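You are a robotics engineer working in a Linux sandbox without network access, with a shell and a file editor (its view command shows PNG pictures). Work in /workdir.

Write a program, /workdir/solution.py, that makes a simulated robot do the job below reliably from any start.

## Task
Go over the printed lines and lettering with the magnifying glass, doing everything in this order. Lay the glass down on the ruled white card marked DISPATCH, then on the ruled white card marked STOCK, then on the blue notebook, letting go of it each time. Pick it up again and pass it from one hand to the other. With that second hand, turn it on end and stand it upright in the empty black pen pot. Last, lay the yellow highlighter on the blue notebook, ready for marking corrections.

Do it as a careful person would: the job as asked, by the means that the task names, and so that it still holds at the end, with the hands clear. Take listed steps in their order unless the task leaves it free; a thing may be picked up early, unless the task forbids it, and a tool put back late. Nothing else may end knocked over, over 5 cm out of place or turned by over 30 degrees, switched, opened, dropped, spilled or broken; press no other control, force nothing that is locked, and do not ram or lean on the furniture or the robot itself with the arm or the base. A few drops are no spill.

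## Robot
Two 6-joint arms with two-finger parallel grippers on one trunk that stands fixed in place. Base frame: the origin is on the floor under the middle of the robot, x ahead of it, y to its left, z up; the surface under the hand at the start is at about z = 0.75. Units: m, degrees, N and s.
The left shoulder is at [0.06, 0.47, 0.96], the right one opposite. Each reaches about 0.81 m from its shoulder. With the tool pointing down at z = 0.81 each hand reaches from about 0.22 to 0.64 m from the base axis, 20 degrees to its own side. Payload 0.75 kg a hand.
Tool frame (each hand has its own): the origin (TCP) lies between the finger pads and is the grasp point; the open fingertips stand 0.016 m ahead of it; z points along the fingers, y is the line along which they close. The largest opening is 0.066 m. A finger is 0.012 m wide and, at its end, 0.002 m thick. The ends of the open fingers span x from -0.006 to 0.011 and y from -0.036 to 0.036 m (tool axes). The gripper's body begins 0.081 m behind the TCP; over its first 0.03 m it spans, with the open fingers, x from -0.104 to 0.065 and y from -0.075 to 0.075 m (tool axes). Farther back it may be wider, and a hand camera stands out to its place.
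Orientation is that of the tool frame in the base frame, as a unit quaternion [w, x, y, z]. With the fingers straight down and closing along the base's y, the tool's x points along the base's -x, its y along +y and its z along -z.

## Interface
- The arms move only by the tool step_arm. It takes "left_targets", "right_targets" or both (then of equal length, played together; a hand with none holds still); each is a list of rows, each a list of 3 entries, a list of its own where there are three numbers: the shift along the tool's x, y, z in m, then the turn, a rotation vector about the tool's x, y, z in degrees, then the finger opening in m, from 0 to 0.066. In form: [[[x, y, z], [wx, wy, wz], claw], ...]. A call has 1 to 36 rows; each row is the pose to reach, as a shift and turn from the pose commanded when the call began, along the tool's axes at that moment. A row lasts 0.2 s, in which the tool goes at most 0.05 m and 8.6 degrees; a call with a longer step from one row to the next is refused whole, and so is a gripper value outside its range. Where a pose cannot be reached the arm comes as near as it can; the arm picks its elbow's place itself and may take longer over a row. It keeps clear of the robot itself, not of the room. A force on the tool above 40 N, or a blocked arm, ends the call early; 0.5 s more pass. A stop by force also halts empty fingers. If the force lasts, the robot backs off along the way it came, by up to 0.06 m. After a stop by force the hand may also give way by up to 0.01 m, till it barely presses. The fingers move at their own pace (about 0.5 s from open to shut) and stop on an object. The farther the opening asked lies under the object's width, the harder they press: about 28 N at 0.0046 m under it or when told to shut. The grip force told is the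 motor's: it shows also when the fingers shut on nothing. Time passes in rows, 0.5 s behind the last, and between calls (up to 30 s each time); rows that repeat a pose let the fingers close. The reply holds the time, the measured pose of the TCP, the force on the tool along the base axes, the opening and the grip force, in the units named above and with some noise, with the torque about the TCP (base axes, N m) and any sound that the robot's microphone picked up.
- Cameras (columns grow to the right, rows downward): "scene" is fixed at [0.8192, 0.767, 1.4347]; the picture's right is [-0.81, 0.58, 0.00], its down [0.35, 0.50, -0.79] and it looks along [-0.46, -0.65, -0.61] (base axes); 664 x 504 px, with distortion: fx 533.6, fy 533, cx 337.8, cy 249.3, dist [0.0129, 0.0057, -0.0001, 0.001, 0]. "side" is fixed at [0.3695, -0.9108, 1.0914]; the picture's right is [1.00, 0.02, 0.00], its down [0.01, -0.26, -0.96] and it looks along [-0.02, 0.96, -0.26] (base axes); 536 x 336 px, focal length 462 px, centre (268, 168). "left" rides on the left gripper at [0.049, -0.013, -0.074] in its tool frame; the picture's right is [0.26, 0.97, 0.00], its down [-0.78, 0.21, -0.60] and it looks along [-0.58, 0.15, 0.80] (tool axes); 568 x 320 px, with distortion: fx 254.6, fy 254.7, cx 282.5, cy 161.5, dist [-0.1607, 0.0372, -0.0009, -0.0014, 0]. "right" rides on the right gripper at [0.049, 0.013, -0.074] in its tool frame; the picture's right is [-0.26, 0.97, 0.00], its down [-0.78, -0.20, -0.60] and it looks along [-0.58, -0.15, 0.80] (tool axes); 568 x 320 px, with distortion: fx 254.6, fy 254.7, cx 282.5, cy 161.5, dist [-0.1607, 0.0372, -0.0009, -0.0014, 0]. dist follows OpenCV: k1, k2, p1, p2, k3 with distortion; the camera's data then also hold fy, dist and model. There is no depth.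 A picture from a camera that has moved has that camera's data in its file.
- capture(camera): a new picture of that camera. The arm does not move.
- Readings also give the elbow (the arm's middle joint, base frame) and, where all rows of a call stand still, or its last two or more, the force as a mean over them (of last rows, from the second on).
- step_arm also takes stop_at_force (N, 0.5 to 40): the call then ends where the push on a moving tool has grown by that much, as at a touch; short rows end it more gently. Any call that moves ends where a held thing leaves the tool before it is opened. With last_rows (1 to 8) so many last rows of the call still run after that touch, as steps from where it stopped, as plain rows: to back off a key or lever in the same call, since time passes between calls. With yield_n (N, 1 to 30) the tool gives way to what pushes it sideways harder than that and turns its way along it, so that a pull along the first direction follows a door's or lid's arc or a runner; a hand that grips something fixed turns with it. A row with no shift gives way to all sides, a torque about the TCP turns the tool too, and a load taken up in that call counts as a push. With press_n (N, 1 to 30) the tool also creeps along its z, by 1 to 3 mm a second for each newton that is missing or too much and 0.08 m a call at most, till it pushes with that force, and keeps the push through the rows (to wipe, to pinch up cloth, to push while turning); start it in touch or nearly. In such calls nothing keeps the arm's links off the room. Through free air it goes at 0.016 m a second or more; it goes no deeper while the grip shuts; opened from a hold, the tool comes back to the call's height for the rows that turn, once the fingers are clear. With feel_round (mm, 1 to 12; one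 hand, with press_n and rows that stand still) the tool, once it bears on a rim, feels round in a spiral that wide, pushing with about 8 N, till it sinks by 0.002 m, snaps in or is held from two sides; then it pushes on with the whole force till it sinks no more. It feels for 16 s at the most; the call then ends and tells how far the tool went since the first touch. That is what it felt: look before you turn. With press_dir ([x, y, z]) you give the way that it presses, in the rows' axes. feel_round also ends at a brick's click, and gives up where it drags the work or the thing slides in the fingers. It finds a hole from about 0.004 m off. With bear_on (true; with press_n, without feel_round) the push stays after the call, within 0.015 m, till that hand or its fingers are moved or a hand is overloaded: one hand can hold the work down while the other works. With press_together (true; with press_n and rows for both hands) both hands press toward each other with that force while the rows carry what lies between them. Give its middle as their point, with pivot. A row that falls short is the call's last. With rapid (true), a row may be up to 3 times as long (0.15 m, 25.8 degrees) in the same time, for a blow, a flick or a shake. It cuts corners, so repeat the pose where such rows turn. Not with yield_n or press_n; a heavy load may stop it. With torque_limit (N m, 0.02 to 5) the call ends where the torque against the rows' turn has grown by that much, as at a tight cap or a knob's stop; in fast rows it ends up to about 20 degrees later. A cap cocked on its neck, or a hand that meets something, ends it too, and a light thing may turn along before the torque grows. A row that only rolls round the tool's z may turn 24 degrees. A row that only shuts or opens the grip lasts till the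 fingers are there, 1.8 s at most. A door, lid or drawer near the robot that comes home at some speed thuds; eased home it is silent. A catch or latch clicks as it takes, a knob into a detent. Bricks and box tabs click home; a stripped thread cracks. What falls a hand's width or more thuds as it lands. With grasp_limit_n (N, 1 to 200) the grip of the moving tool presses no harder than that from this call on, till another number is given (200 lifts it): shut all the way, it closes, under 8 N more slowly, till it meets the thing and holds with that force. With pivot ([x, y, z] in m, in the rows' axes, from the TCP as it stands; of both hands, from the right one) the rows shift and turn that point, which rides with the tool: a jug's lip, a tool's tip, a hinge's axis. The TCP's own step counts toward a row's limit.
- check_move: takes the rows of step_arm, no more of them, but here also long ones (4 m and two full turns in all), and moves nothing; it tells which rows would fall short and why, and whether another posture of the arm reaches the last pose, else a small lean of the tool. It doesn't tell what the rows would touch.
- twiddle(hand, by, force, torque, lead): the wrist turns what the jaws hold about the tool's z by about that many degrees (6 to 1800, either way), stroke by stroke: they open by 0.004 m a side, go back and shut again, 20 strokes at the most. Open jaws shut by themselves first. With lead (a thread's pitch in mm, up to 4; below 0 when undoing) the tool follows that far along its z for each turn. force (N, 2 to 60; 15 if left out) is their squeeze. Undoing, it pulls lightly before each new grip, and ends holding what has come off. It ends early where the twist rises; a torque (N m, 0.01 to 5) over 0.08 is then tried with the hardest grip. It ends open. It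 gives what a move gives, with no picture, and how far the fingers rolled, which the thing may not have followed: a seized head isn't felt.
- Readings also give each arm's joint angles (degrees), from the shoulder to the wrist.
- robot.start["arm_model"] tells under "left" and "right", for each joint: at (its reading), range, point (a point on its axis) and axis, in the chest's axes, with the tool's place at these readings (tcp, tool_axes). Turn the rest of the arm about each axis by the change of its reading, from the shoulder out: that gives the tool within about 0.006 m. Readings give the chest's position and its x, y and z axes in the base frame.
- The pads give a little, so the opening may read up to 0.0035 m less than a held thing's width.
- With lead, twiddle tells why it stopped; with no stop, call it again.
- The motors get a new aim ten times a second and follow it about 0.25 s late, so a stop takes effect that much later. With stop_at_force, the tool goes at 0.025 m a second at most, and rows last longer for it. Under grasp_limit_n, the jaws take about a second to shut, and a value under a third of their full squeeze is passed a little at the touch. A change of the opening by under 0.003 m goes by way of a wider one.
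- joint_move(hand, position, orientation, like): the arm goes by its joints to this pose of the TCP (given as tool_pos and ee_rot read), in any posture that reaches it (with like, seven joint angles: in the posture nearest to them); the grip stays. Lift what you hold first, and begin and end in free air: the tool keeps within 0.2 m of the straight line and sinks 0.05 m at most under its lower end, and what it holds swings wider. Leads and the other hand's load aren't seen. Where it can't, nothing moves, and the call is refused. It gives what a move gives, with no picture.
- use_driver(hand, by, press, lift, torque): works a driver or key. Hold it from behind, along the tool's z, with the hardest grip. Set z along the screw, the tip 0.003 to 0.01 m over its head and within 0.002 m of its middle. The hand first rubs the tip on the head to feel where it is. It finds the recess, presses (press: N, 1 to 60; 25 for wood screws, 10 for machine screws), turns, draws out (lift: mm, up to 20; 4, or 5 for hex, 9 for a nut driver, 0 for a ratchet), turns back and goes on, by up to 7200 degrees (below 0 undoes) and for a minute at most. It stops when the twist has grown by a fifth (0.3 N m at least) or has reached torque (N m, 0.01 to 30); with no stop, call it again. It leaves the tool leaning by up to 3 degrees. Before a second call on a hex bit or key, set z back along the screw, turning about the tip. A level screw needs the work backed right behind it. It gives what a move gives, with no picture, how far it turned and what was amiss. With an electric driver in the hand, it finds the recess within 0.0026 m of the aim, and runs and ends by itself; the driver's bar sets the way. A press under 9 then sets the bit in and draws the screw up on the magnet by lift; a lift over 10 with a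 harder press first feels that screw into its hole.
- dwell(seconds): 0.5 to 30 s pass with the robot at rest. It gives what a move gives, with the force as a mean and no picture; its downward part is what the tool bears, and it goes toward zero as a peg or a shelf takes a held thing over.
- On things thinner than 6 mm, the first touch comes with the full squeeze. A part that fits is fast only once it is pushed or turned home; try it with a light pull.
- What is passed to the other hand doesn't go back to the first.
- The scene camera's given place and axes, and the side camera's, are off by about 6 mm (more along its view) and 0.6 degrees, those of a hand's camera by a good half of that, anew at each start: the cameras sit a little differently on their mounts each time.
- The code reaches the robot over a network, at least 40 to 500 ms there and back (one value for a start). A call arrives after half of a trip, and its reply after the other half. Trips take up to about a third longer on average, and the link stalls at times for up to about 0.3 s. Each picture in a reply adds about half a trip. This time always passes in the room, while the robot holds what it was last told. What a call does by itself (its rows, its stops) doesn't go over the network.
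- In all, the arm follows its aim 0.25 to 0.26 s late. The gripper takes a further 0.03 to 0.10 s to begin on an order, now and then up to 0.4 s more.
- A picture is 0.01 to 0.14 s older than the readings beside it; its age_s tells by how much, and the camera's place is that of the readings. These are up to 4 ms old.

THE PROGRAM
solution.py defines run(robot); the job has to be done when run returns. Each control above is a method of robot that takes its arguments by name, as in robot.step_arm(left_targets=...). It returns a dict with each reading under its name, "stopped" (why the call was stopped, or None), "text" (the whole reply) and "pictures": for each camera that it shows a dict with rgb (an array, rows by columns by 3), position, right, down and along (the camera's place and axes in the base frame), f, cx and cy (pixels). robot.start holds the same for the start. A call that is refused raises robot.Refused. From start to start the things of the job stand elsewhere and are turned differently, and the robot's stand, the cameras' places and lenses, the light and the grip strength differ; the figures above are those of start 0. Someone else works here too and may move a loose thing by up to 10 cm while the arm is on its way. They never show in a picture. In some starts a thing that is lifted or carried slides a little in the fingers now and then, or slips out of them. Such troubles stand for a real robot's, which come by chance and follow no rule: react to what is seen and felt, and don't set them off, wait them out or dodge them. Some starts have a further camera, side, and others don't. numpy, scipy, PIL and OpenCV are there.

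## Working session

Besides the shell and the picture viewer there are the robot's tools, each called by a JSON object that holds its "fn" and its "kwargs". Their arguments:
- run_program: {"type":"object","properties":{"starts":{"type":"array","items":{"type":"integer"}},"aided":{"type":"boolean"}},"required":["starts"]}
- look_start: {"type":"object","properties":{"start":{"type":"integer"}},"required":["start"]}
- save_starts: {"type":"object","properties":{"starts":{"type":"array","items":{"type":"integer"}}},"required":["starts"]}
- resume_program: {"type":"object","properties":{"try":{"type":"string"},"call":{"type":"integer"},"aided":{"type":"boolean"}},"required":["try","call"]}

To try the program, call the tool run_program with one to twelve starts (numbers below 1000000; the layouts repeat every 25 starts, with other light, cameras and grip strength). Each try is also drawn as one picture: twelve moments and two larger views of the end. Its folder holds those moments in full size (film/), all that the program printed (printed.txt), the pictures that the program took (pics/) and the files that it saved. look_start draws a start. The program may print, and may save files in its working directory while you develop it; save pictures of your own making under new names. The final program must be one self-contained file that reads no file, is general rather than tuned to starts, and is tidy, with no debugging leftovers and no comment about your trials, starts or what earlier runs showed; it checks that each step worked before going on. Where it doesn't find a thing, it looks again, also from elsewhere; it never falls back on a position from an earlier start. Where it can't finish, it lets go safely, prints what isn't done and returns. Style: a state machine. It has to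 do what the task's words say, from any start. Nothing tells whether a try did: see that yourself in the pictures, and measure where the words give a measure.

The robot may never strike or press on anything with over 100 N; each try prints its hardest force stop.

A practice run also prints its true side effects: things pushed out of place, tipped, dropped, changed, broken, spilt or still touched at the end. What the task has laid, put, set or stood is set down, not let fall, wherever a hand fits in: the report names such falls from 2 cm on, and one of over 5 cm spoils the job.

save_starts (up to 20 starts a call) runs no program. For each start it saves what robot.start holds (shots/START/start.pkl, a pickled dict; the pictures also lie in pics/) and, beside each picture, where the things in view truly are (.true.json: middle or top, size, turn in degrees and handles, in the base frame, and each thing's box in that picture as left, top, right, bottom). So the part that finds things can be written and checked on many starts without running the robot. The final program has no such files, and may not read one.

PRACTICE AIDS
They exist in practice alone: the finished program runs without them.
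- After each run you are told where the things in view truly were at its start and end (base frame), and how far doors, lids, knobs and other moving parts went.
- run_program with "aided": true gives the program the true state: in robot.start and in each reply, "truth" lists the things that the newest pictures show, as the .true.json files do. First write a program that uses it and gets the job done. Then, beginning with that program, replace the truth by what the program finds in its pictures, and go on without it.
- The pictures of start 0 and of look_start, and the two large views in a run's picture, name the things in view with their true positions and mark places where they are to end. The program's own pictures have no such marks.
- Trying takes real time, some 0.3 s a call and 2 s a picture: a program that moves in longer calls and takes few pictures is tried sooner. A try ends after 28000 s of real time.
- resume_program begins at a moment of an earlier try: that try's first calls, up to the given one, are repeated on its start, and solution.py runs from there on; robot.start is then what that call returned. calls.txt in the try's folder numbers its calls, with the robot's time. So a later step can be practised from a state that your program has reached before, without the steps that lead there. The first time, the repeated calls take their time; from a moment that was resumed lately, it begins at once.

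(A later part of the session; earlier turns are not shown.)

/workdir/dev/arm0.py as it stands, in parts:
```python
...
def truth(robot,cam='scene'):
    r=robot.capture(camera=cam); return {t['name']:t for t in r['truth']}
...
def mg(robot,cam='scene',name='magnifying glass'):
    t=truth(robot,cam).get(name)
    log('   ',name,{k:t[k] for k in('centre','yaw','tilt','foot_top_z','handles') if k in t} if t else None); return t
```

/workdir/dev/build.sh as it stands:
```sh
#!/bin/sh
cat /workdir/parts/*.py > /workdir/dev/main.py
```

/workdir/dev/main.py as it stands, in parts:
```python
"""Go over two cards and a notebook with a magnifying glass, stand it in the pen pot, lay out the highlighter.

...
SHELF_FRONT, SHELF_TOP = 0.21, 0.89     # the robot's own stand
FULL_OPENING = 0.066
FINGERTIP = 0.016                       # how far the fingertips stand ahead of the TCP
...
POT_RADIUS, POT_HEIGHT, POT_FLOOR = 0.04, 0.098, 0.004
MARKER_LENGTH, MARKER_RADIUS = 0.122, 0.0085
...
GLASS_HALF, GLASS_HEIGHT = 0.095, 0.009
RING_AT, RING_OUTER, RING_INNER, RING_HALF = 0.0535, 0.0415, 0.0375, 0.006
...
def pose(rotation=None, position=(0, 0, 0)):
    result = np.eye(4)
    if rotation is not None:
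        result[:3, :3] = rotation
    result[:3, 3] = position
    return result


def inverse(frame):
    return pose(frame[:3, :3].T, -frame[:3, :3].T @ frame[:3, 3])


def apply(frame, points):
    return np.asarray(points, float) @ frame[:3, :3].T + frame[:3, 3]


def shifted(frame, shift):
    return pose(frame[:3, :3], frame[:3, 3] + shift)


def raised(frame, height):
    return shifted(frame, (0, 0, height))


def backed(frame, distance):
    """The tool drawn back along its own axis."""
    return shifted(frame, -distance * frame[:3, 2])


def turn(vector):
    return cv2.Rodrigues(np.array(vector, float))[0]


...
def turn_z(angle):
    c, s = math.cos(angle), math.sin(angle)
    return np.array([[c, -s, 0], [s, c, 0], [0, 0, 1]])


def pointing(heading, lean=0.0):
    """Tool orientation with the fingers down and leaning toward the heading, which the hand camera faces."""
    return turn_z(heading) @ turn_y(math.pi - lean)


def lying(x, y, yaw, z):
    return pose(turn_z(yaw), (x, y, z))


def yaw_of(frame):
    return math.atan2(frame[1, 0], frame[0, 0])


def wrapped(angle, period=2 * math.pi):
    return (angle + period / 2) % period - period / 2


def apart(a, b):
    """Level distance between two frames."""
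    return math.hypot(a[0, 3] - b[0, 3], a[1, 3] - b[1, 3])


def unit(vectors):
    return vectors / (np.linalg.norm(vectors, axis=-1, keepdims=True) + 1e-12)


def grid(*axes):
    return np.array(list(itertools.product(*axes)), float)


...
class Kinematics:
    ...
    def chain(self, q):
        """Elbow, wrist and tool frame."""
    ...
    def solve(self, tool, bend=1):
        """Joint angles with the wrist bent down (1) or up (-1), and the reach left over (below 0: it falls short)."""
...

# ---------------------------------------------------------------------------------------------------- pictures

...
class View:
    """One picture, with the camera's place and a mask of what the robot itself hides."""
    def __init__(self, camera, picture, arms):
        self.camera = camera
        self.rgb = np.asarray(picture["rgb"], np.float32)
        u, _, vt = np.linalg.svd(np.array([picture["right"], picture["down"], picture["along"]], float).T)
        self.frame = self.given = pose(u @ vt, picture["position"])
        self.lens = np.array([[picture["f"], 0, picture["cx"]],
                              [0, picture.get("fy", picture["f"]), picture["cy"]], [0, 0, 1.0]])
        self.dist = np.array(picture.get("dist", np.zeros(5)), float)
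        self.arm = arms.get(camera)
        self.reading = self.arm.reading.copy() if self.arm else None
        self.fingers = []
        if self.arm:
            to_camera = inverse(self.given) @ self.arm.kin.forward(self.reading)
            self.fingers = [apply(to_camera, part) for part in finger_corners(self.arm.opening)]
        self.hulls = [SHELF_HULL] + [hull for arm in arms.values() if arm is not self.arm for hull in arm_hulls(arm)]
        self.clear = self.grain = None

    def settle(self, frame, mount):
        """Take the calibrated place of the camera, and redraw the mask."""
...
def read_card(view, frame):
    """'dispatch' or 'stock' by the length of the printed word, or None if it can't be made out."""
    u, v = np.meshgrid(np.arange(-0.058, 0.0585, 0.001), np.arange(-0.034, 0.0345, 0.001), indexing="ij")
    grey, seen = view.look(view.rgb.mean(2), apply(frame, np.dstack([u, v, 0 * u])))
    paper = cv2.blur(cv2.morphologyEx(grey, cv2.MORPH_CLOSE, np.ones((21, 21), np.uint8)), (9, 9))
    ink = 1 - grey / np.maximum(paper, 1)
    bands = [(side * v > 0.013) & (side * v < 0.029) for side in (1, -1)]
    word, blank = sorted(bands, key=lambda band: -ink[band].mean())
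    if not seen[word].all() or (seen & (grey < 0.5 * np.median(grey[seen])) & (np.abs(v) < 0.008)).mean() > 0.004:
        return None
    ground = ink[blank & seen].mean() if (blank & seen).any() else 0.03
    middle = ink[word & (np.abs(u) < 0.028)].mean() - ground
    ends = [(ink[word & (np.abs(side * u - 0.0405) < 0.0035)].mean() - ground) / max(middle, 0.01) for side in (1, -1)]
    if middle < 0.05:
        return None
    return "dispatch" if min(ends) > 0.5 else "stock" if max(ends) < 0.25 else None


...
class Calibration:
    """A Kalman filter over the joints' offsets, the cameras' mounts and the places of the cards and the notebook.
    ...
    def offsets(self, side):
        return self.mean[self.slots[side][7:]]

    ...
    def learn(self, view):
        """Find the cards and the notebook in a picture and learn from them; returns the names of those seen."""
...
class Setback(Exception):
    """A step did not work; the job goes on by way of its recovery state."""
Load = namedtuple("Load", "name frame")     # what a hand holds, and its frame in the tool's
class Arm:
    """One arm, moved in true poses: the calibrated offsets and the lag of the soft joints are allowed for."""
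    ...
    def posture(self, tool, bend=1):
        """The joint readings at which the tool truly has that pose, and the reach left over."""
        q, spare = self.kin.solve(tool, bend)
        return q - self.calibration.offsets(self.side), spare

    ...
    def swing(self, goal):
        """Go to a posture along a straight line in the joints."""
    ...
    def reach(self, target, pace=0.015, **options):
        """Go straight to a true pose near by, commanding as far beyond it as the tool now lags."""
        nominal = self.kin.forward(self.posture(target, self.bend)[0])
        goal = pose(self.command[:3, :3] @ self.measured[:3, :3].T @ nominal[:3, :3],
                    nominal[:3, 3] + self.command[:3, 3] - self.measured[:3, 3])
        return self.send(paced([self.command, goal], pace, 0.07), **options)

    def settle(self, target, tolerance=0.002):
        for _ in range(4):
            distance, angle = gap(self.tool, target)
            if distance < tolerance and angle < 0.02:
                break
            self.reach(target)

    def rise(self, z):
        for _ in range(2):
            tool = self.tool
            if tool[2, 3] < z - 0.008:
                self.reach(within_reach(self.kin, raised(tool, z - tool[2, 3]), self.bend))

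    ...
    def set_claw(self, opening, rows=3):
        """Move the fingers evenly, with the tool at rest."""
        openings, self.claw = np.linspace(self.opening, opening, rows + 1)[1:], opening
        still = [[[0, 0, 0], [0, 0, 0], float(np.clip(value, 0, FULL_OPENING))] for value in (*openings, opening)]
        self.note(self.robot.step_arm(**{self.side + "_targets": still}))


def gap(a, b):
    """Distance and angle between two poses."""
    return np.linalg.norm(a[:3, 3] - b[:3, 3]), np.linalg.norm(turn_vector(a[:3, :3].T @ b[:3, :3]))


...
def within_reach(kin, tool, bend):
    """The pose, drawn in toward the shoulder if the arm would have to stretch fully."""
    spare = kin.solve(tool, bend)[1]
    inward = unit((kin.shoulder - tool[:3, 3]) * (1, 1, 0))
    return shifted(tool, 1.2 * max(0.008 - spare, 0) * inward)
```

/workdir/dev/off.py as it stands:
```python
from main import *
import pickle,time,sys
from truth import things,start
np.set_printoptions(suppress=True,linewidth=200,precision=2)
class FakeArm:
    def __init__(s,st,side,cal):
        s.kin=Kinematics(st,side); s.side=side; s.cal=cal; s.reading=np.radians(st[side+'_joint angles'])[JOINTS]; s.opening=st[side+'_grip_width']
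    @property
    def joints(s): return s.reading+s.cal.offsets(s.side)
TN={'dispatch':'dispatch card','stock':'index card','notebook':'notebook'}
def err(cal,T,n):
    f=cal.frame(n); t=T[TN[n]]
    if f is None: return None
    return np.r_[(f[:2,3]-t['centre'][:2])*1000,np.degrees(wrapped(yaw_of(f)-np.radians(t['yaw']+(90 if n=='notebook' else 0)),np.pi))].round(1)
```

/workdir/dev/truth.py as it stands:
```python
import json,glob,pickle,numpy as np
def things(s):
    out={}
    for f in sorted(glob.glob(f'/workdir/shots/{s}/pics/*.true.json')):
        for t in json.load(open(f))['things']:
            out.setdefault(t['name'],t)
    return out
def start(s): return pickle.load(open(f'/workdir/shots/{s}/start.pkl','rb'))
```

View /workdir/view/sc6.png

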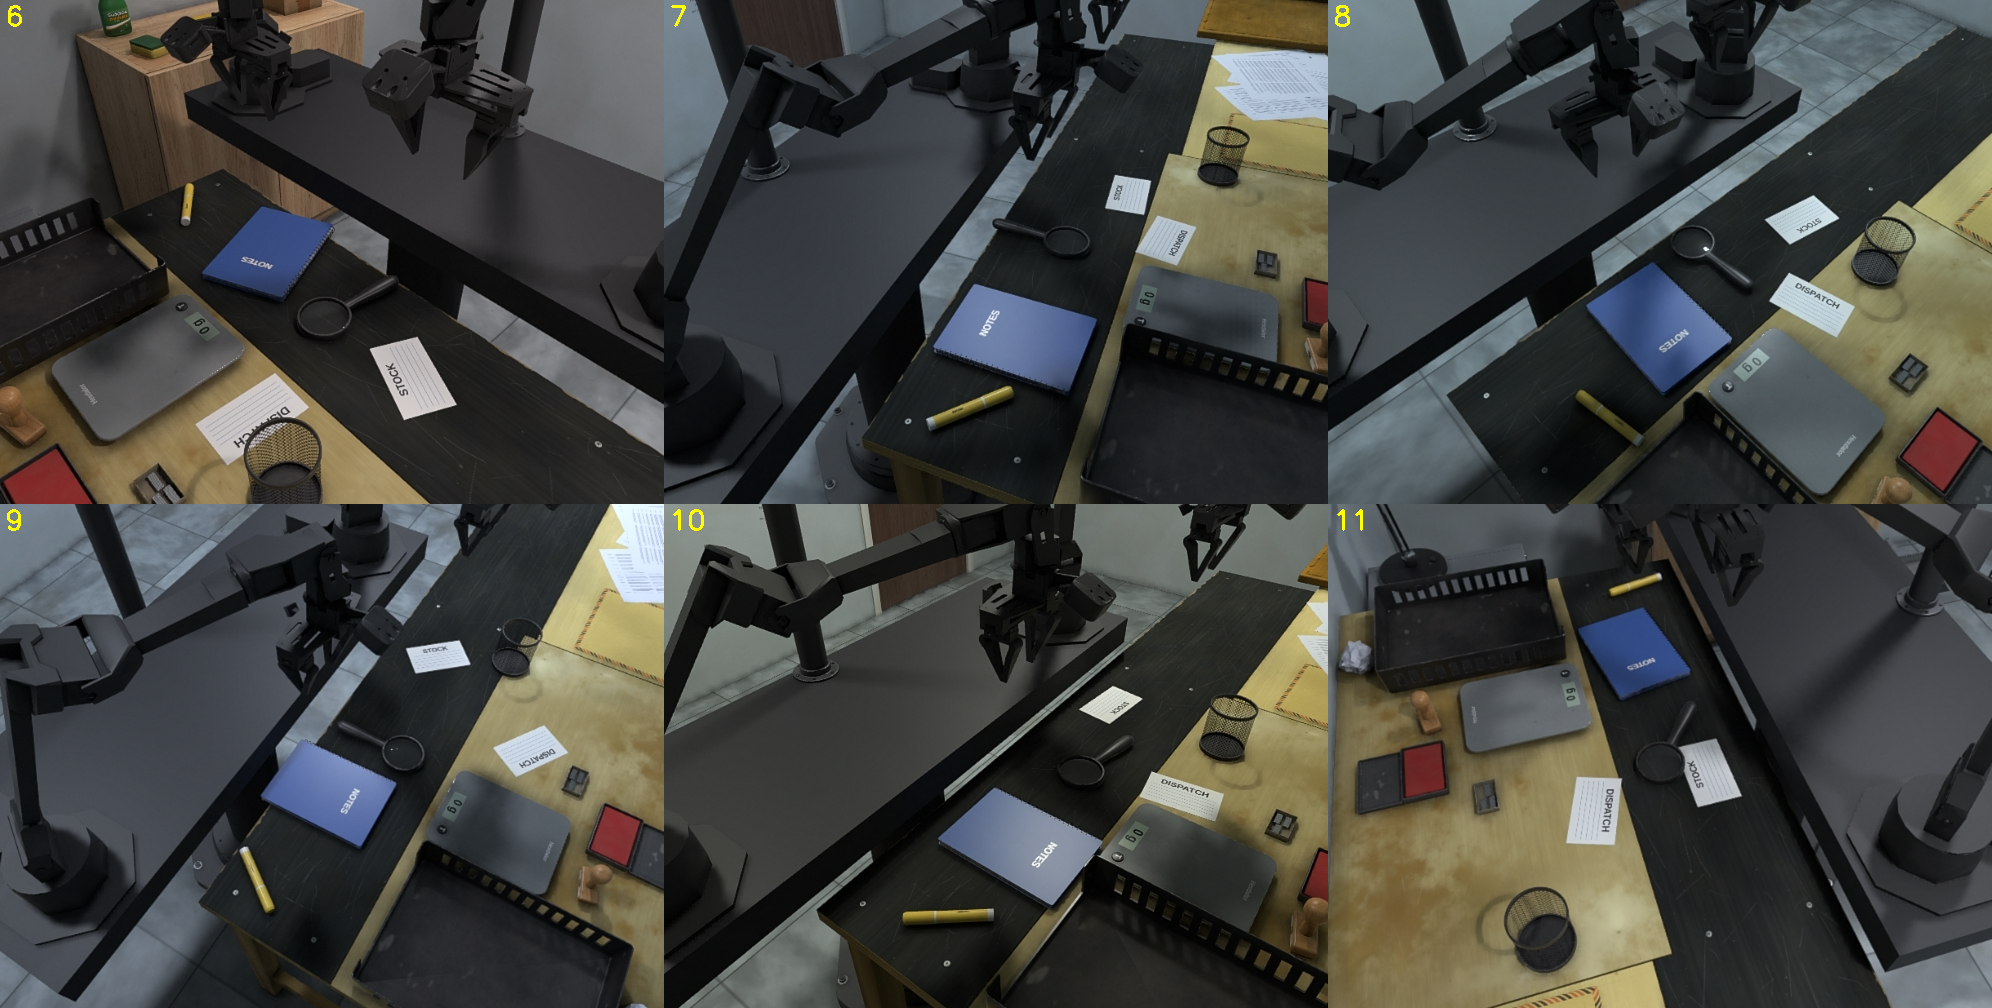

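```bash
cd /workdir; cat > parts/60_plan.py <<'EOF'


# ---------------------------------------------------------------------------------------------------- planning

GRIP_OPENING = 0.05
TIP_CLEARANCE = 0.003                   # between the fingertips and what a gripped thing lies on
HOVER = 0.07
RIM_GRIP = GLASS_HALF - 0.010           # where on the glass's axis the second hand takes the ring
HEADINGS = np.radians(np.arange(-180, 180, 15))
OUT_OF_THE_QUESTION = 1e3

HAND_POINTS = np.vstack([grid((0,), (-0.035, 0.035), (FINGERTIP,)), grid((-0.015, 0.015), (-0.052, 0.052), (-0.03,)),
                         grid((-0.02, 0.02), (-0.07, -0.035, 0.035, 0.07), (-0.075,)),
                         grid((0.045, 0.068), (-0.025, 0.025), (-0.078, -0.11)),
                         grid((-0.104, -0.06), (-0.025, 0.025), (-0.10,)),
                         grid((-0.035, 0.035), (-0.035, 0.035), (-0.13, -0.17))])
ROUND = np.array([(math.cos(angle), math.sin(angle), 0) for angle in np.arange(8) * math.pi / 4])
OUTLINES = {"glass": np.vstack([grid(np.linspace(-GLASS_HALF, 0, 4), (-0.01, 0.01), (0,)),
                                (RING_AT, 0, 0) + RING_OUTER * ROUND]),
            "marker": grid(np.linspace(-0.5, 0.5, 5) * MARKER_LENGTH, (-MARKER_RADIUS, MARKER_RADIUS), (0,))}
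AXIS_HEIGHTS = {"glass": GLASS_HEIGHT, "marker": MARKER_RADIUS}

Grip = namedtuple("Grip", "side tool cost")             # the tool in the frame of the lying thing
Pass = namedtuple("Pass", "glass taker")                # the glass and the second hand when it changes hands


def top_grip(name, side, at, flipped, lean, cost=0.0):
    """Fingers astride a lying thing, at that place on its axis."""
    depth = (FINGERTIP + TIP_CLEARANCE - AXIS_HEIGHTS[name]) / math.cos(math.radians(lean))
    tool = backed(pose(pointing(math.pi * flipped, math.radians(lean)), (at, 0, 0)), depth)
    return Grip(side, tool, cost + (lean / 30) ** 2 + (0.6 if flipped and name == "glass" else 0))


def carrying_grips(name):
    usual, at = ("left", -0.02) if name == "glass" else ("right", 0.0)
    return [top_grip(name, side, at, flipped, lean, 0.0 if side == usual else 3.0)
            for side in ("left", "right") for flipped in (0, 1) for lean in (-30, -15, 0, 12, 24, 36)]


def passing_grips():
    return [top_grip("glass", "right", -0.02, 0, lean) for lean in (-15, 0, 15)]


def standing_grips():
    """Grips on the neck with which the second hand can stand the glass in the pot by itself."""
    return [top_grip("glass", "left", 0.002, 0, -30), top_grip("glass", "left", 0.002, 1, 30)]


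def upright(spin, foot):
    """The glass standing on the end of its handle."""
    return pose(turn_z(spin) @ np.array([[0, -1, 0], [0, 0, -1], [1, 0, 0.0]]), foot + (0, 0, GLASS_HALF))


def shortfall(value, plenty):
    return max(0.0, 1 - value / plenty) ** 2


class Planner:
    """Chooses grips, places and paths that the arms reach with ease and with room to spare."""

    def __init__(self, arms, desk):
        self.arms, self.desk = arms, desk

    def room(self, points):
        """Least distance to the robot's stand and to the pot, with the glass if it stands in it."""
        shelf = np.hypot(*np.maximum(points[:, ::2] - (SHELF_FRONT - 0.025, SHELF_TOP - 0.01), 0).T).min()
        return min(shelf, self.room_from_pot(points))

    def room_from_pot(self, points):
        pot = self.desk.frame("pot")
        if pot is None:
            return 1.0
        radius, height = (0.07, 2 * GLASS_HALF + 0.005) if self.desk.glass_in_pot else (POT_RADIUS, POT_HEIGHT)
        beside = np.linalg.norm(points[:, :2] - pot[:2, 3], axis=1) - radius
        return np.hypot(np.maximum(beside, 0), np.maximum(points[:, 2] - pot[2, 3] - height, 0)).min()

    @staticmethod
    def body(arm, q, hand=HAND_POINTS):
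        elbow, wrist, tool = arm.kin.chain(q + arm.calibration.offsets(arm.side))
        return np.vstack([apply(tool, hand), np.linspace(wrist, elbow, 6) - (0, 0, 0.035)])

    def strain(self, arm, tool, bend=1, lift=0.0, hand=HAND_POINTS):
        """How awkward a pose is, together with the same pose lifted."""
        worst, postures = 0.0, []
        for height in {0.0, lift}:
            q, spare = arm.posture(raised(tool, height), bend)
            margin, kink = arm.kin.margin(q), bend * q[4]
            if spare < 0.004 or margin < 0.07 or kink < 0.25:
                return OUT_OF_THE_QUESTION
            room = self.room(self.body(arm, q, hand))
            postures.append(q)
            if room < 0.008 or np.abs(q - postures[0]).max() > 1.0:
                return OUT_OF_THE_QUESTION
            worst = max(worst, 3 * (shortfall(spare, 0.04) + shortfall(margin, 0.35) + shortfall(kink, 0.7))
                        + 8 * shortfall(room, 0.06))
        return worst

    def placements(self, name, target):
        """Ways for a thing to lie on a card, the notebook or any free part of the desk, each with its cost."""
        if target == "desk":
            centres = [(lying(x, y, 0, self.desk.table), 0.0) for x in (0.33, 0.41) for y in (-0.06, 0.04, 0.14, 0.24)]
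        else:
            centres = [(self.desk.frame(target), 0.0)]
        if target == "notebook":
            centres += [(shifted(centres[0][0], (-0.012, side * 0.022, 0)), 1.5) for side in (1, -1)]
        result = []
        for (centre, cost), yaw in itertools.product(centres, HEADINGS[::2 if target == "desk" else 1]):
            frame = lying(*centre[:2, 3], yaw, centre[2, 3] + AXIS_HEIGHTS[name])
            if name == "glass" and target != "notebook":
                frame = frame @ pose(position=(-0.012, 0, 0))
            outline = apply(frame, OUTLINES[name])
            room = self.room_from_pot(outline)
            if room > 0.012:
                askew = math.sin(yaw - yaw_of(centre)) ** 2 if target != "desk" else 0.0
                result.append((frame, cost + 0.5 * askew + 5 * shortfall(room, 0.05)
                               + self.desk.clutter(name, frame, target)))
        return result

    def effort(self, grip, frame):
        return self.strain(self.arms[grip.side], frame @ grip.tool, lift=HOVER)

    def worth(self, name, stops, last_grips):
        """The placements at the first stop, each with the cost of all that is to follow from there."""
        placements = self.placements(name, stops[0])
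        onward = self.prospects(name, stops[1:], last_grips)
        return [(frame, cost + min([30.0] + [tail + self.effort(grip, frame) for grip, tail in onward]))
                for frame, cost in placements]

    def prospects(self, name, stops, last_grips):
        """The grips that get a thing to the first stop, each with the cost of all that is to follow."""
        if not stops:
            return [(grip, grip.cost) for grip in last_grips]
        placements = self.worth(name, stops, last_grips)
        costs = [(grip, grip.cost + self.placement(grip, placements)[0]) for grip in carrying_grips(name)]
        return [(grip, cost) for grip, cost in costs if cost < OUT_OF_THE_QUESTION]

    def placement(self, grip, placements, near=None):
        """The best of the placements for a grip, and its cost; near is a posture not to be left without need."""
        best = (OUT_OF_THE_QUESTION, None)
        for frame, cost in sorted(placements, key=lambda item: item[1]):
            if cost >= best[0]:
                break
            cost += self.effort(grip, frame)
            if near is not None:
                cost += 0.15 * np.abs(self.arms[grip.side].posture(frame @ grip.tool)[0] - near).max()
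            best = min(best, (cost, frame), key=lambda item: item[0])
        return best

    def grip(self, name, frame, stops, last_grips, sides):
        """The grip to take now, looking ahead over all the stops; None if there is none."""
        costs = [(tail + self.effort(grip, frame), grip) for grip, tail in self.prospects(name, stops, last_grips)
                 if grip.side in sides]
        cost, grip = min(costs, key=lambda item: item[0], default=(OUT_OF_THE_QUESTION, None))
        return grip if cost < OUT_OF_THE_QUESTION else None

    def standing(self, held, near=None):
        """Cost, wrist bend and spin with which the left hand best stands the glass in the pot."""
        arm, foot = self.arms["left"], self.desk.frame("pot")[:3, 3] + (0, 0, POT_FLOOR)
        options = []
        for spin, bend in itertools.product(HEADINGS, (1, -1)):
            tool = upright(spin, foot) @ inverse(held)
            cost = self.strain(arm, tool, bend, POT_HEIGHT + 0.02, HAND_POINTS[6:])
            if near is not None:
                cost += 0.3 * np.abs(arm.posture(tool, bend)[0] - near).max()
            options.append((cost, bend, spin))
        return min(options)

    def passing(self, held):
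        """Where the right hand is to hold the glass out, level, and how the left is to take it by the ring."""
        left, right = self.arms["left"], self.arms["right"]
        best = (OUT_OF_THE_QUESTION, None)
        for slant in np.radians((0, 20, 40, 55, 70)):
            taker = inverse(upright(0, np.zeros(3))) @ pose(pointing(0, slant), (0, 0, GLASS_HALF + RIM_GRIP))
            standing = self.standing(inverse(taker))[0] + 1.5 * slant ** 2
            for x, y, yaw, face in itertools.product((0.36, 0.42), (-0.10, -0.04, 0.02), HEADINGS, (0, math.pi)):
                if standing >= best[0]:
                    break
                glass = lying(x, y, yaw, self.desk.table + 0.17)
                tool = glass @ pose(turn((face, 0, 0))) @ taker
                cost = standing + self.strain(right, glass @ inverse(held)) + 3 * math.hypot(x - 0.38, y + 0.04)
                if cost < best[0]:
                    cost += max(self.strain(left, tool, -1), self.strain(left, backed(tool, 0.07), -1))
                    cost += 0.3 * abs(left.posture(tool, -1)[0][3])
                    best = min(best, (cost, Pass(glass, tool)), key=lambda item: item[0])
        return best[1]

    def vantage(self, arm, point, distance, unlike=()):
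        """Cost and posture for a good look at a point, from another side than the camera places in unlike."""
        options = []
        for heading, lean, ahead in itertools.product(HEADINGS[::2], (-0.25, 0, 0.25, 0.5), (0.3, 0.5, 0.7)):
            rotation = pointing(heading, lean)
            eye = point - distance * rotation @ (-math.sin(ahead), 0, math.cos(ahead))
            tool = pose(rotation, eye - rotation @ (0.049, 0, -0.074))
            if tool[2, 3] < self.desk.table + HOVER + 0.02:
                continue
            q = arm.posture(tool)[0]
            sight = np.linspace(point, eye, 8)[1:]
            cost = (self.strain(arm, tool) + 2 * (lean + ahead) ** 2 + 2 * (ahead - 0.45) ** 2
                    + 0.25 * np.abs(q - arm.reading).max()
                    + sum(3 * shortfall(np.linalg.norm(eye - other), 0.8 * distance) for other in unlike)
                    + (3 * shortfall(self.room(sight), 0.05) if self.room(point[None]) > 0 else 0))
            options.append((cost, q))
        return min(options, key=lambda item: item[0])

    def path_room(self, arm, postures):
        """Least room along straight lines through the postures, less what is lacking at their two ends."""
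        other = self.arms["left" if arm.side == "right" else "right"]
        obstacle = self.body(other, other.reading)
        hand = np.vstack([HAND_POINTS, apply(arm.load.frame, OUTLINES[arm.load.name])]) if arm.load else HAND_POINTS
        rooms = []
        for q in np.vstack([np.linspace(a, b, 20) for a, b in zip(postures, postures[1:])]):
            points = self.body(arm, q, hand)
            rooms.append(min(self.room(points), points[:, 2].min() - self.desk.table - 0.015,
                             np.linalg.norm(points[:, None] - obstacle, axis=2).min() - 0.03))
        return min(rooms) - min(0.035, rooms[0] - 0.004, rooms[-1] - 0.004)

    def route(self, arm, goal):
        """Postures that lead to the goal: straight there if that is free, else higher up and farther from the stand."""
        def lifted(q, height, forward):
            tool, bend = arm.kin.forward(q), 1 if q[4] >= 0 else -1
            tool = shifted(tool, (forward, 0, max(0.0, self.desk.table + height - tool[2, 3])))
            return arm.kin.solve(within_reach(arm.kin, tool, bend), bend)[0]

        routes = [[arm.reading, goal]]
        for height, forward in ((0.12, 0), (0.16, 0), (0.21, 0), (0.21, 0.05), (0.27, 0), (0.33, 0), (0.33, 0.06)):
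            if self.path_room(arm, routes[-1]) > 0:
                return routes[-1][1:]
            vias = [lifted(q, height, forward) for q in (arm.reading, goal)]
            routes.append([arm.reading, *[via for via, end in zip(vias, (arm.reading, goal))
                                          if arm.kin.margin(via) > 0.02 and np.abs(via - end).max() < 1.5], goal])
        return max(routes, key=lambda route: self.path_room(arm, route))[1:]
EOF
cat > parts/50_desk.py <<'EOF'


class Desk:
    """What is known of the things on the desk."""

    def __init__(self, robot, arms, calibration):
        self.robot, self.arms, self.calibration = robot, arms, calibration
        self.frames = {}
        self.glass_in_pot = False
        self.views = []

    @property
    def table(self):
        return self.calibration.table

    def frame(self, name):
        return self.calibration.frame(name) if name in Calibration.SIZES else self.frames.get(name)

    def look(self, camera):
        view = View(camera, self.robot.capture(camera=camera)["pictures"][camera], self.arms)
        view.landmarks = self.calibration.learn(view)
        self.views.append(view)
        return view

    def clutter(self, name, frame, target):
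        return 0.0
EOF
cat > parts/70_job.py <<'EOF'


# ---------------------------------------------------------------------------------------------------- the job

Step = namedtuple("Step", "thing target words")
STEPS = (Step("glass", "dispatch", "laying the magnifying glass on the DISPATCH card"),
         Step("glass", "stock", "laying the magnifying glass on the STOCK card"),
         Step("glass", "notebook", "laying the magnifying glass on the notebook"),
         Step("glass", "pot", "passing the magnifying glass to the other hand and standing it in the pen pot"),
         Step("marker", "notebook", "laying the highlighter on the notebook"))

# Hand poses for the first look round, and for an arm that waits: x, y, z, heading, lean.
ROUNDS = {"left": ((0.37, 0.36, 1.02, -10, -10), (0.39, 0.38, 0.99, -85, -10), (0.53, 0.27, 0.98, -150, -5),
                   (0.43, 0.12, 0.98, -100, -15), (0.32, 0.20, 0.96, -30, 5), (0.41, 0.12, 0.98, 55, -10)),
          "right": ((0.36, -0.06, 0.99, 70, -5), (0.40, -0.32, 0.99, 95, -10), (0.52, -0.22, 0.98, 160, -10),
                    (0.31, -0.22, 0.97, 20, -15), (0.40, -0.08, 0.97, -90, -15))}
PARKED = {"left": (0.36, 0.52, 1.04, 0, 0), "right": (0.33, -0.50, 1.04, 0, 0)}
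GRIP_WIDTHS = {"glass": (0.011, 0.027), "marker": (0.011, 0.021)}
MOST_SETBACKS = 14


def hand_pose(x, y, z, heading, lean):
    return pose(pointing(math.radians(heading), math.radians(lean)), (x, y, z))


class Job:
    """The state machine.  Each state is a method that returns the next state, or None at the end."""

    def __init__(self, robot):
        self.robot = robot
        self.calibration = Calibration()
        self.arms = {side: Arm(robot, side, self.calibration) for side in ("left", "right")}
        self.desk = Desk(robot, self.arms, self.calibration)
        self.planner = Planner(self.arms, self.desk)
        self.done = 0                   # how many of the steps
        self.passed = False             # whether the glass has changed hands
        self.grip = self.stops = None

    def run(self):
        state, setbacks = self.survey, 0
        while state:
            try:
                state = state()
            except (Setback, self.robot.Refused) as trouble:
                print(f"Setback: {trouble}")
                setbacks += 1
                state = self.recover if setbacks <= MOST_SETBACKS else None

    @property
    def step(self):
        return STEPS[self.done]

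    @property
    def last_grips(self):
        """The grips with which the thing is to be picked up after its last stop."""
        return [] if self.step.thing == "marker" else standing_grips() if self.passed else passing_grips()

    # Moves that the states share.

    def travel(self, arm, goal):
        for q in self.planner.route(arm, goal):
            arm.swing(q)

    def park(self, arm):
        goal = arm.posture(hand_pose(*PARKED[arm.side]))[0]
        if np.abs(goal - arm.reading).max() > 0.15:
            self.travel(arm, goal)

    def take_turn(self, side):
        """The arm that is to work, with the other one out of its way."""
        self.park(self.arms["left" if side == "right" else "right"])
        return self.arms[side]

    def hover(self, arm, tool):
        """Arrive over a pose from above, so that the joints' friction already acts as it will on the way down."""
        self.travel(arm, arm.posture(within_reach(arm.kin, raised(tool, HOVER + 0.015), 1))[0])
        arm.reach(raised(tool, HOVER - 0.015))

    def view_point(self, point, distance=0.25, unlike=()):
        """A picture of a point from whichever empty hand gets the better look."""
        options = {side: self.planner.vantage(arm, point, distance, unlike) for side, arm in self.arms.items()
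                   if not arm.load}
        busy = min(options, key=lambda side: np.linalg.norm(self.arms[side].tool[:3, 3] - point))
        side = min(options, key=lambda side: options[side][0] + (side != busy))
        if options[side][0] >= OUT_OF_THE_QUESTION:
            return self.desk.look("scene")
        self.travel(self.take_turn(side), options[side][1])
        return self.desk.look(side)

    def sight(self, name):
        frame = self.desk.frame(name)
        view = self.view_point(frame[:3, 3], 0.32 if name == "pot" else 0.25)
        return self.desk.find(name, [view])

    # The states.

    def survey(self):
        """Look round with every camera, which calibrates them, and find all the things."""
        self.desk.look("scene")
        for side in ("right", "left"):
            arm = self.take_turn(side)
            for place in ROUNDS[side]:
                self.travel(arm, arm.posture(hand_pose(*place))[0])
                self.desk.look(side)
        self.desk.look("scene")
        for name in ("pot", "glass", "marker"):
            self.desk.find(name, self.desk.views)
        return self.locate

    def locate(self):
        self.sight(self.step.thing)
        return self.choose_grip

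    def choose_grip(self):
        """Plan for the whole way ahead; if no grip leads to the next stop, go by way of a free spot on the desk."""
        name = self.step.thing
        stops = [step.target for step in STEPS[self.done:] if step.thing == name and step.target != "pot"]
        for self.stops in (stops, ["desk"] + stops):
            self.grip = self.planner.grip(name, self.desk.frame(name), self.stops, self.last_grips, ("left", "right"))
            if self.grip:
                return self.grasp
        raise Setback(f"no hand can get a grip on the {name}")

    def grasp(self):
        name, arm = self.step.thing, self.take_turn(self.grip.side)
        arm.set_claw(GRIP_OPENING, 1)
        planned = self.desk.frame(name)
        self.hover(arm, planned @ self.grip.tool)
        frame = self.desk.find(name, [self.desk.look(arm.side)])
        distance, angle = gap(frame, planned)
        if distance > 0.015 or angle > 0.2:
            return self.locate
        self.come_down(arm, frame @ self.grip.tool)
        arm.set_claw(0.0, 4)
        if not GRIP_WIDTHS[name][0] < arm.opening < GRIP_WIDTHS[name][1]:
            raise Setback(f"the fingers closed to {arm.opening:.3f} m, which is not the {name}")
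        held = inverse(arm.tool) @ frame
        held[1, 3] = 0.0
        arm.load = Load(name, held)
        arm.rise(arm.tool[2, 3] + HOVER)
        return self.carry if self.stops else self.turn_on_end if self.passed else self.hand_over

    def come_down(self, arm, tool):
        """Lower empty fingers to a pose, leaving them just clear of what lies beneath."""
        met = arm.lower(tool)
        if met is not None:
            arm.rise(arm.tool[2, 3] + 0.025)
            met = arm.lower(raised(tool, min(max(met + 0.002, 0.0), 0.002)), (0.01,))
        if met is not None and met > 0.003:
            raise Setback("the fingers came down on something")

    def carry(self):
        arm, target = self.arms[self.grip.side], self.stops[0]
        name, grip = arm.load.name, self.grip._replace(tool=inverse(arm.load.frame))
        expected = self.desk.frame(target)
        frame = self.planner.placement(grip, self.planner.worth(name, self.stops, self.last_grips), arm.reading)[1]
        if frame is None:
            raise Setback(f"the {arm.side} hand cannot reach the {target}")
        self.hover(arm, frame @ grip.tool)
        self.desk.look(arm.side)
        if target != "desk" and apart(expected, self.desk.frame(target)) > 0.008:
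            return self.carry
        self.desk.frames[name] = frame
        return self.lay

    def lay(self):
        arm = self.arms[self.grip.side]
        tool = self.desk.frame(arm.load.name) @ inverse(arm.load.frame)
        met = arm.lower(tool)
        if met is not None and met > 0.004:
            met = arm.lower(tool, ())
        if met is not None and met > 0.012:
            raise Setback(f"the {arm.load.name} met something on the way down")
        self.let_go(arm)
        arm.rise(tool[2, 3] + HOVER)
        return self.check_laid

    @staticmethod
    def let_go(arm):
        arm.load = None
        arm.set_claw(arm.opening + 0.006, 2)
        arm.set_claw(GRIP_OPENING, 4)

    def check_laid(self):
        name, target = self.step.thing, self.stops[0]
        frame = self.sight(name)
        if target != "desk":
            if apart(frame, self.desk.frame(target)) > 0.04:
                raise Setback(f"the {name} does not lie on the {target}")
            self.done += 1
        return self.finish if self.done == len(STEPS) else self.choose_grip if self.step.thing == name else self.locate

    def hand_over(self):
        left, right = self.arms["left"], self.arms["right"]
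        plan = self.planner.passing(right.load.frame)
        if plan is None:
            raise Setback("there is no way to pass the glass and stand it in the pot")
        self.travel(right, right.posture(plan.glass @ inverse(right.load.frame))[0])
        right.settle(plan.glass @ inverse(right.load.frame), 0.006)
        left.set_claw(FULL_OPENING, 1)
        self.travel(left, left.posture(backed(plan.taker, 0.07), -1)[0])
        glass = self.desk.find_held(right, [self.desk.look("left"), self.desk.look("scene")])
        taker = glass @ inverse(plan.glass) @ plan.taker
        left.settle(backed(taker, 0.045), 0.003)
        left.settle(taker, 0.002)
        self.desk.look("left")
        left.set_claw(0.0, 6)
        if not 0.003 < left.opening < 0.02:
            raise Setback(f"the fingers closed to {left.opening:.3f} m, which is not the ring")
        held = inverse(left.tool) @ glass
        self.let_go(right)
        left.load, self.passed = Load("glass", held), True
        right.reach(backed(right.tool, 0.06))
        self.park(right)
        return self.turn_on_end

    def turn_on_end(self):
        arm = self.arms["left"]
        cost, bend, spin = self.planner.standing(arm.load.frame, arm.reading)
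        if cost >= OUT_OF_THE_QUESTION:
            raise Setback("the pot is out of reach")
        pot = self.desk.frame("pot")
        over = upright(spin, pot[:3, 3] + (0, 0, POT_HEIGHT + 0.025))
        self.travel(arm, arm.posture(over @ inverse(arm.load.frame), bend)[0])
        arm.settle(over @ inverse(arm.load.frame), 0.003)
        views = [self.desk.look("left"), self.desk.look("scene")]
        if apart(pot, self.desk.find("pot", views)) > 0.008:
            return self.turn_on_end
        self.desk.find_held(arm, views)
        self.desk.frames["glass"] = upright(spin, self.desk.frame("pot")[:3, 3] + (0, 0, POT_FLOOR))
        return self.stand

    def stand(self):
        arm = self.arms["left"]
        tool = self.desk.frame("glass") @ inverse(arm.load.frame)
        met = arm.lower(tool, (0.105, 0.06, 0.015))
        if met is not None and met > 0.02:
            raise Setback("the glass met the pot's rim")
        self.desk.look("scene")
        self.let_go(arm)
        arm.reach(within_reach(arm.kin, backed(arm.tool, 0.07), arm.bend))
        arm.rise(self.desk.table + 0.27)
        self.desk.glass_in_pot = True
        return self.check_stood

    def check_stood(self):
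        self.view_point(self.desk.frame("pot")[:3, 3] + (0, 0, 0.1), 0.3)
        self.desk.find("glass", [self.desk.look("scene")])
        self.done += 1
        return self.locate

    def recover(self):
        for arm in self.arms.values():
            if not arm.load:
                arm.set_claw(FULL_OPENING)
            arm.rise(self.desk.table + 0.1)
        if self.arms["left"].load and self.step.target == "pot" and not self.stops:
            return self.turn_on_end
        if any(arm.load for arm in self.arms.values()):
            return self.carry if self.stops else self.hand_over
        return self.locate

    def finish(self):
        for arm in self.arms.values():
            self.park(arm)
        print("The job is done.")


def run(robot):
    Job(robot).run()
EOF
cat > dev/wrap.py <<'EOF'
import sys,time,pickle,copy,traceback,builtins
import main as M
from main import *
np.set_printoptions(suppress=True,linewidth=200,precision=1)
TN={'dispatch':'dispatch card','stock':'index card','notebook':'notebook','glass':'magnifying glass','pot':'pen pot','marker':'highlighter'}
def log(*a):
    with open('log.txt','a') as f: builtins.print(*a,file=f)
class Spy:
    def __init__(s,robot): s.r=robot; s.start=robot.start; s.Refused=robot.Refused; s.truth={}; s.n=0; s.t=0; s.see(robot.start)
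    def see(s,r):
        s.t=r.get('time',s.t)
        s.fresh={t['name']:t for t in r.get('truth',[])} if r.get('pictures') else {}
        for n,t in s.fresh.items():
            o=s.truth.get(n)
            if o and n!='magnifying glass' and 'centre' in t and np.linalg.norm(np.subtract(o['centre'],t['centre']))>0.004: log('   ! moved',n,o['centre'],o.get('yaw'),'->',t['centre'],t.get('yaw'))
            s.truth[n]=t
    def __getattr__(s,k):
        f=getattr(s.r,k)
        def g(**kw):
            r=f(**kw); s.n+=1; s.see(r); tx=r.get('text','')
            if r.get('stopped'): log('   stop:',s.n,r['stopped'][:150])
            for w in ('short','heard','ound:','thud'):
                if w in tx: i=tx.find(w); log('   text:',s.n,tx[max(0,i-60):i+140].replace('\n',' ')); break
            return r
        return g
def tframe(name,t):
    if t is None: return None
    c=np.array(t['centre'])
    if name=='pot': return lying(c[0],c[1],0,0.75)
    if name=='glass' and 'handles' in t and t['tilt']>3:
        x=unit(c-np.array(t['handles'][0])); y=unit(np.cross((0,0,1),x)); return pose(np.c_[x,y,np.cross(x,y)],c)
    return lying(c[0],c[1],np.radians(t['yaw']+(90 if name=='notebook' else 0)),c[2])
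def ferr(name,f,t):
    if f is None or t is None: return None
    g=tframe(name,t)
    return np.r_[(f[:3,3]-g[:3,3])*1000,np.degrees(wrapped(yaw_of(f)-yaw_of(g),2*np.pi if name=='glass' else np.pi))]
def go(robot,cheat=(),record=True,patch=None):
    spy=Spy(robot); rec=[]; M.print=lambda *a:(log('PRINT',*a),builtins.print(*a))
    job=Job(spy); desk=job.desk; look0=desk.look; cur=['']
    def look(cam):
        v=look0(cam); v.truth=dict(spy.truth); v.fresh=set(spy.fresh); v.state=cur[0]; v.done=job.done
        v.loads={s:(a.load and tuple(a.load),a.tool,a.opening,a.reading) for s,a in job.arms.items()}; v.known={n:desk.frame(n) for n in TN}
        rec.append(v); log('   look',len(rec)-1,cam,''.join(sorted(n[0] for n in v.landmarks))); return v
    desk.look=look
    if 'find' in cheat:
        def find(name,views,**kw):
            f=tframe(name,spy.truth.get(TN[name])); o=desk.frames.get(name)
            if name=='marker' and o is not None and abs(wrapped(yaw_of(f)-yaw_of(o)))>1.6: f=f@pose(turn_z(np.pi))
            desk.frames[name]=f; t=spy.truth[TN[name]]; log('   true',name,t['centre'],t['yaw'],t['tilt'],t['foot_top_z']); return f
        def find_held(arm,views):
            f=arm.tool@arm.load.frame; t=spy.truth[TN['glass']]; log('   held',f[:3,3]*1000,f[:3,0]*100,'true',np.array(t['centre'])*1000,tframe('glass',t)[:3,0]*100,t['tilt'],'w',arm.opening); return f
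        desk.find=find; desk.find_held=find_held
    else:
        find0=desk.find
        def find(name,views,*a,**kw):
            f=find0(name,views,*a,**kw); log('   find',name,None if f is None else f[:3,3]*1000,'err',ferr(name,f,spy.truth.get(TN[name])),getattr(desk,'note','')); return f
        desk.find=find
    for name in [n for n,f in vars(Job).items() if n in 'survey locate choose_grip grasp carry lay check_laid hand_over present take turn_on_end stand check_stood recover finish give_up put_back final_check'.split()]:
        def wrapf(f,name):
            def g():
                cur[0]=name; log(f'{name} done={job.done} call={spy.n} t={spy.t:.0f} cpu={time.process_time():.0f}')
                r=f()
                if name=='survey':
                    log('   cal',*[f"{n} {ferr(n,desk.frame(n),spy.truth.get(TN[n]))}" for n in ('dispatch','stock','notebook')],'tab',round(desk.table,4),*[np.degrees(job.calibration.offsets(s)) for s in job.arms])
                if name=='choose_grip' and job.grip: log('   grip',job.grip.side,job.grip.tool[:3,2]*100,round(job.grip.tool[1,1]),job.stops)
                return r
            return g
        setattr(job,name,wrapf(getattr(job,name),name))
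    for a in job.arms.values():
        def hook(a):
            l0=a.lower; c0=a.set_claw
            def lower(target,*x,**k):
                r=l0(target,*x,**k); log('   lower',a.side,'met',r and round(r*1000,1),'err',(a.tool-target)[:3,3]*1000,round(np.degrees(gap(a.tool,target)[1]),1),'lag',(a.command-a.measured)[:3,3]*1000,'q',np.degrees(a.reading).round().astype(int)); return r
            def claw(o,*x,**k):
                w=a.opening; c0(o,*x,**k)
                if o==0 or w<0.03 and o<0.04: log('   claw',a.side,w,'->',a.opening)
            a.lower=lower; a.set_claw=claw
        hook(a)
    if patch: patch(job,spy)
    try: job.run()
    except Exception: log(traceback.format_exc()); builtins.print('CRASH')
    finally:
        log('end call',spy.n,'t',spy.t,'cpu',round(time.process_time()))
        if record:
            out=[]
            for v in rec:
                v=copy.copy(v); v.arm=None; v.rgb=v.rgb.astype(np.uint8); v.clear=v.clear.astype(np.uint8)
                for k in [k for k in vars(v) if k in('grain','slopes','cache')]: setattr(v,k,None)
                out.append(v)
            pickle.dump(dict(views=out,mean=job.calibration.mean,start={k:x for k,x in robot.start.items() if k!='pictures'}),open('views.pkl','wb'))
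EOF
cat > solution.py <<'EOF'
import sys; sys.path.insert(0,'/workdir/dev')
import wrap
def run(robot): wrap.go(robot,cheat=('find',))
EOF
sed -i 's/self.clear = self.grain = None/self.clear = self.grain = None\n        self.landmarks = set()/' parts/20_view.py
sh dev/build.sh
cat > dev/tplan.py <<'EOF'
from off import *
from wrap import tframe,TN
import wrap
class Rb: pass
class D:
    table=0.75; glass_in_pot=False
    def frame(s,n): return s.f.get(n)
    def clutter(s,*a): return 0
for s in map(int,sys.argv[1:]):
    r=Rb(); r.start=start(s); cal=Calibration(); arms={k:Arm(r,k,cal) for k in('left','right')}; T=things(s); d=D(); d.f={n:tframe(n,T[TN[n]]) for n in TN}
    d.f['notebook'][2,3]=0.7625
    P=Planner(arms,d); f=d.f['glass']; stops=['dispatch','stock','notebook']; t=time.time(); out=[]
    while True:
        g=P.grip('glass',f,stops,passing_grips(),('left','right'))
        if g is None: out.append('NONE'); break
        out.append(f"{g.side[0]}{'f' if g.tool[1,1]<0 else ''}{round(np.degrees(np.arcsin(g.tool[0,2]*g.tool[1,1])))}({P.effort(g,f):.1f}")
        if not stops: break
        f=P.placement(g,P.worth('glass',stops,passing_grips()))[1]; out[-1]+=f",{P.effort(g,f):.1f})"; stops=stops[1:]
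    t1=time.time()-t; p=P.passing(inverse(g.tool)); h=inverse(p.taker)@p.glass
    gm=P.grip('marker',d.f['marker'],['notebook'],[],('left','right'))
    print(s,*out,'pass',p.glass[:2,3],round(np.degrees(yaw_of(p.glass))),'phi',round(np.degrees(np.arccos(-h[2,0]))),np.degrees(arms['left'].posture(p.taker,-1)[0]).round().astype(int),np.round(P.standing(h),1),gm and round(P.effort(gm,d.f['marker']),1),f'{t1:.1f} {time.time()-t-t1:.1f}')
EOF
cd dev; python3 tplan.py $(seq 0 24)
```

```text
0 l12(0.0,0.0) l12(0.0,0.0) l24(0.0,0.8) r0(0.0 pass [ 0.4 -0. ] 75 phi 40 [ 46  31 122 -21 -64  99] [ 0.  -1.  -0.8] 0.5 2.1 0.5
1 l12(0.7,0.2) l12(0.2,0.0) l36(0.1,1.3) r0(0.0 pass [ 0.4 -0. ] 75 phi 20 [ 37  35 113 -53 -69 115] [ 0.   1.  -0.3] 0.2 1.6 0.3
2 l0(2.4,0.0) l12(0.0,0.0) l36(0.0,2.1) r0(0.0 pass [ 0.4 -0. ] 75 phi 40 [ 46  31 122 -21 -64  99] [ 0.1  1.  -0.5] 0.0 1.9 0.3
3 lf36(0.3,1.1) lf36(1.1,0.0) l36(0.0,1.6) r0(0.0 pass [ 0.4 -0. ] 75 phi 20 [ 37  35 113 -53 -69 115] [ 0.3  1.  -0.3] 0.0 1.7 0.4
4 l0(0.0,0.0) l12(0.0,0.0) l24(0.0,0.9) r0(0.0 pass [ 0.4 -0. ] 75 phi 40 [ 46  31 122 -21 -64  99] [ 0.   1.  -0.5] 0.2 2.1 0.3
5 l0(0.1,0.0) l0(0.0,0.3) lf-30(0.0,0.7) r0(0.2 pass [ 0.4 -0. ] 90 phi 0 [ 37  34 114 -57 -72 116] [ 0.   1.  -2.9] 0.1 2.1 0.5
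6 l0(0.1,1.8) l12(0.1,0.0) l12(0.0,0.3) r0(0.0 pass [ 0.4 -0. ] 75 phi 40 [ 46  31 122 -21 -64  99] [ 0. -1. -1.] 0.1 2.2 0.4
7 l-15(0.0,0.0) l-15(0.0,0.0) l36(0.0,0.6) r0(0.0 pass [ 0.4 -0. ] 75 phi 20 [ 37  35 113 -53 -69 115] [ 0.   1.  -0.5] 0.1 1.9 0.3
8 l0(0.0,0.0) l0(0.0,0.0) l12(0.0,0.0) r0(0.0 pass [ 0.4 -0. ] 75 phi 20 [ 37  35 113 -53 -69 115] [ 0.   1.  -1.3] 0.0 2.1 0.4
9 l12(0.5,0.0) l12(0.0,0.0) l12(0.0,0.2) r0(0.0 pass [ 0.4 -0. ] 90 phi 0 [ 37  34 114 -57 -72 116] [ 0.   1.  -2.9] 0.0 1.9 0.4
10 l0(0.0,0.0) l24(0.0,0.0) l24(0.0,0.0) r0(0.0 pass [ 0.4 -0. ] 90 phi 0 [ 37  34 114 -57 -72 116] [ 0.   1.  -2.9] 0.0 2.3 0.5
11 l0(0.0,0.0) l12(0.0,0.1) l24(0.0,0.0) r0(0.0 pass [ 0.4 -0. ] 75 phi 20 [ 37  35 113 -53 -69 115] [ 0.   1.  -0.5] 0.3 1.9 0.3
12 l0(0.8,0.1) l0(0.1,0.0) l12(0.1,0.0) r0(0.0 pass [ 0.4 -0. ] 75 phi 40 [ 46  31 122 -21 -64  99] [0.  1.  0.3] 0.0 1.6 0.2/workdir/dev/tplan.py:21: RuntimeWarning: invalid value encountered in arccos
  print(s,*out,'pass',p.glass[:2,3],round(np.degrees(yaw_of(p.glass))),'phi',round(np.degrees(np.arccos(-h[2,0]))),np.degrees(arms['left'].posture(p.taker,-1)[0]).round().astype(int),np.round(P.standing(h),1),gm and round(P.effort(gm,d.f['marker']),1),f'{t1:.1f} {time.time()-t-t1:.1f}')
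Traceback (most recent call last):
  File "/workdir/dev/tplan.py", line 21, in <module>
    print(s,*out,'pass',p.glass[:2,3],round(np.degrees(yaw_of(p.glass))),'phi',round(np.degrees(np.arccos(-h[2,0]))),np.degrees(arms['left'].posture(p.taker,-1)[0]).round().astype(int),np.round(P.standing(h),1),gm and round(P.effort(gm,d.f['marker']),1),f'{t1:.1f} {time.time()-t-t1:.1f}')
                                                                               ~~~~~^^^^^^^^^^^^^^^^^^^^^^^^^^^^^^^^
ValueError: cannot convert float NaN to integer
```

{"fn": "run_program", "kwargs": {"starts": [0], "aided": true}}

```text
start 0: the program ran to its end; ended at 327 s after 238 calls; force stops 0; side effects: magnifier is still touched; picture: runs/007_start0/film.png
truly, at the start (base frame, m): magnifying glass middle [0.34, 0.123, 0.759], turned 58.0 degrees; dispatch card middle [0.587, 0.184, 0.75], turned 82.0 degrees; index card middle [0.385, 0.265, 0.75], turned -136.0 degrees; notebook middle [0.39, -0.12, 0.756], turned -90.0 degrees; pen pot middle [0.647, 0.425, 0.799], turned 120.0 degrees; highlighter middle [0.273, -0.301, 0.758], turned 1.0 degrees; letter scale tare button middle [0.529, -0.07, 0.769], slid to -0.0 (shut 0.0, open 0.002); letter scale middle [0.615, -0.015, 0.759], turned -90.0 degrees; strip of staples middle [0.697, 0.173, 0.753], turned -90.0 degrees
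truly, at the end (base frame, m): magnifying glass middle [0.39, -0.124, 0.793], turned -62.0 degrees; dispatch card middle [0.583, 0.186, 0.75], turned 82.0 degrees; index card middle [0.385, 0.264, 0.75], turned -137.0 degrees; notebook middle [0.39, -0.12, 0.756], turned -90.0 degrees; pen pot middle [0.647, 0.425, 0.799], turned 120.0 degrees; highlighter middle [0.273, -0.301, 0.758], turned 1.0 degrees; letter scale tare button middle [0.529, -0.07, 0.769], slid to -0.0 (shut 0.0, open 0.002); letter scale middle [0.615, -0.015, 0.759], turned -90.0 degrees; letter tray middle [0.685, -0.25, 0.782], turned -90.0 degrees; strip of staples middle [0.702, 0.146, 0.753], turned -90.0 degrees; rubber stamp middle [0.785, -0.035, 0.789], turned -78.0 degrees; open staple box middle [0.705, 0.16, 0.755], turned -90.0 degrees; strip of staples middle [0.697, 0.173, 0.753], turned -90.0 degrees; strip of staples middle [0.711, 0.173, 0.753], turned -90.0 degrees
truly, parts that move: letter scale tare button slides from 0 (shut) to 2 (open) mm: -0 at the start, -0 to -0 on the way, -0 at the end
Setback: the fingers came down on something
Setback: the fingers came down on something
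Setback: the glass met something on the way down
Setback: the glass met something on the way down
Setback: the glass met something on the way down
Setback: the fingers came down on something
Setback: the glass met something on the way down
Setback: the glass met something on the way down
Setback: the left arm did not get there: out of its reach
Setback: the glass met something on the way down
Setback: the glass met something on the way down
Setback: the glass met something on the way down
Setback: the left arm did not get there: out of its reach
Setback: the glass met something on the way down
Setback: the glass met something on the way down
```

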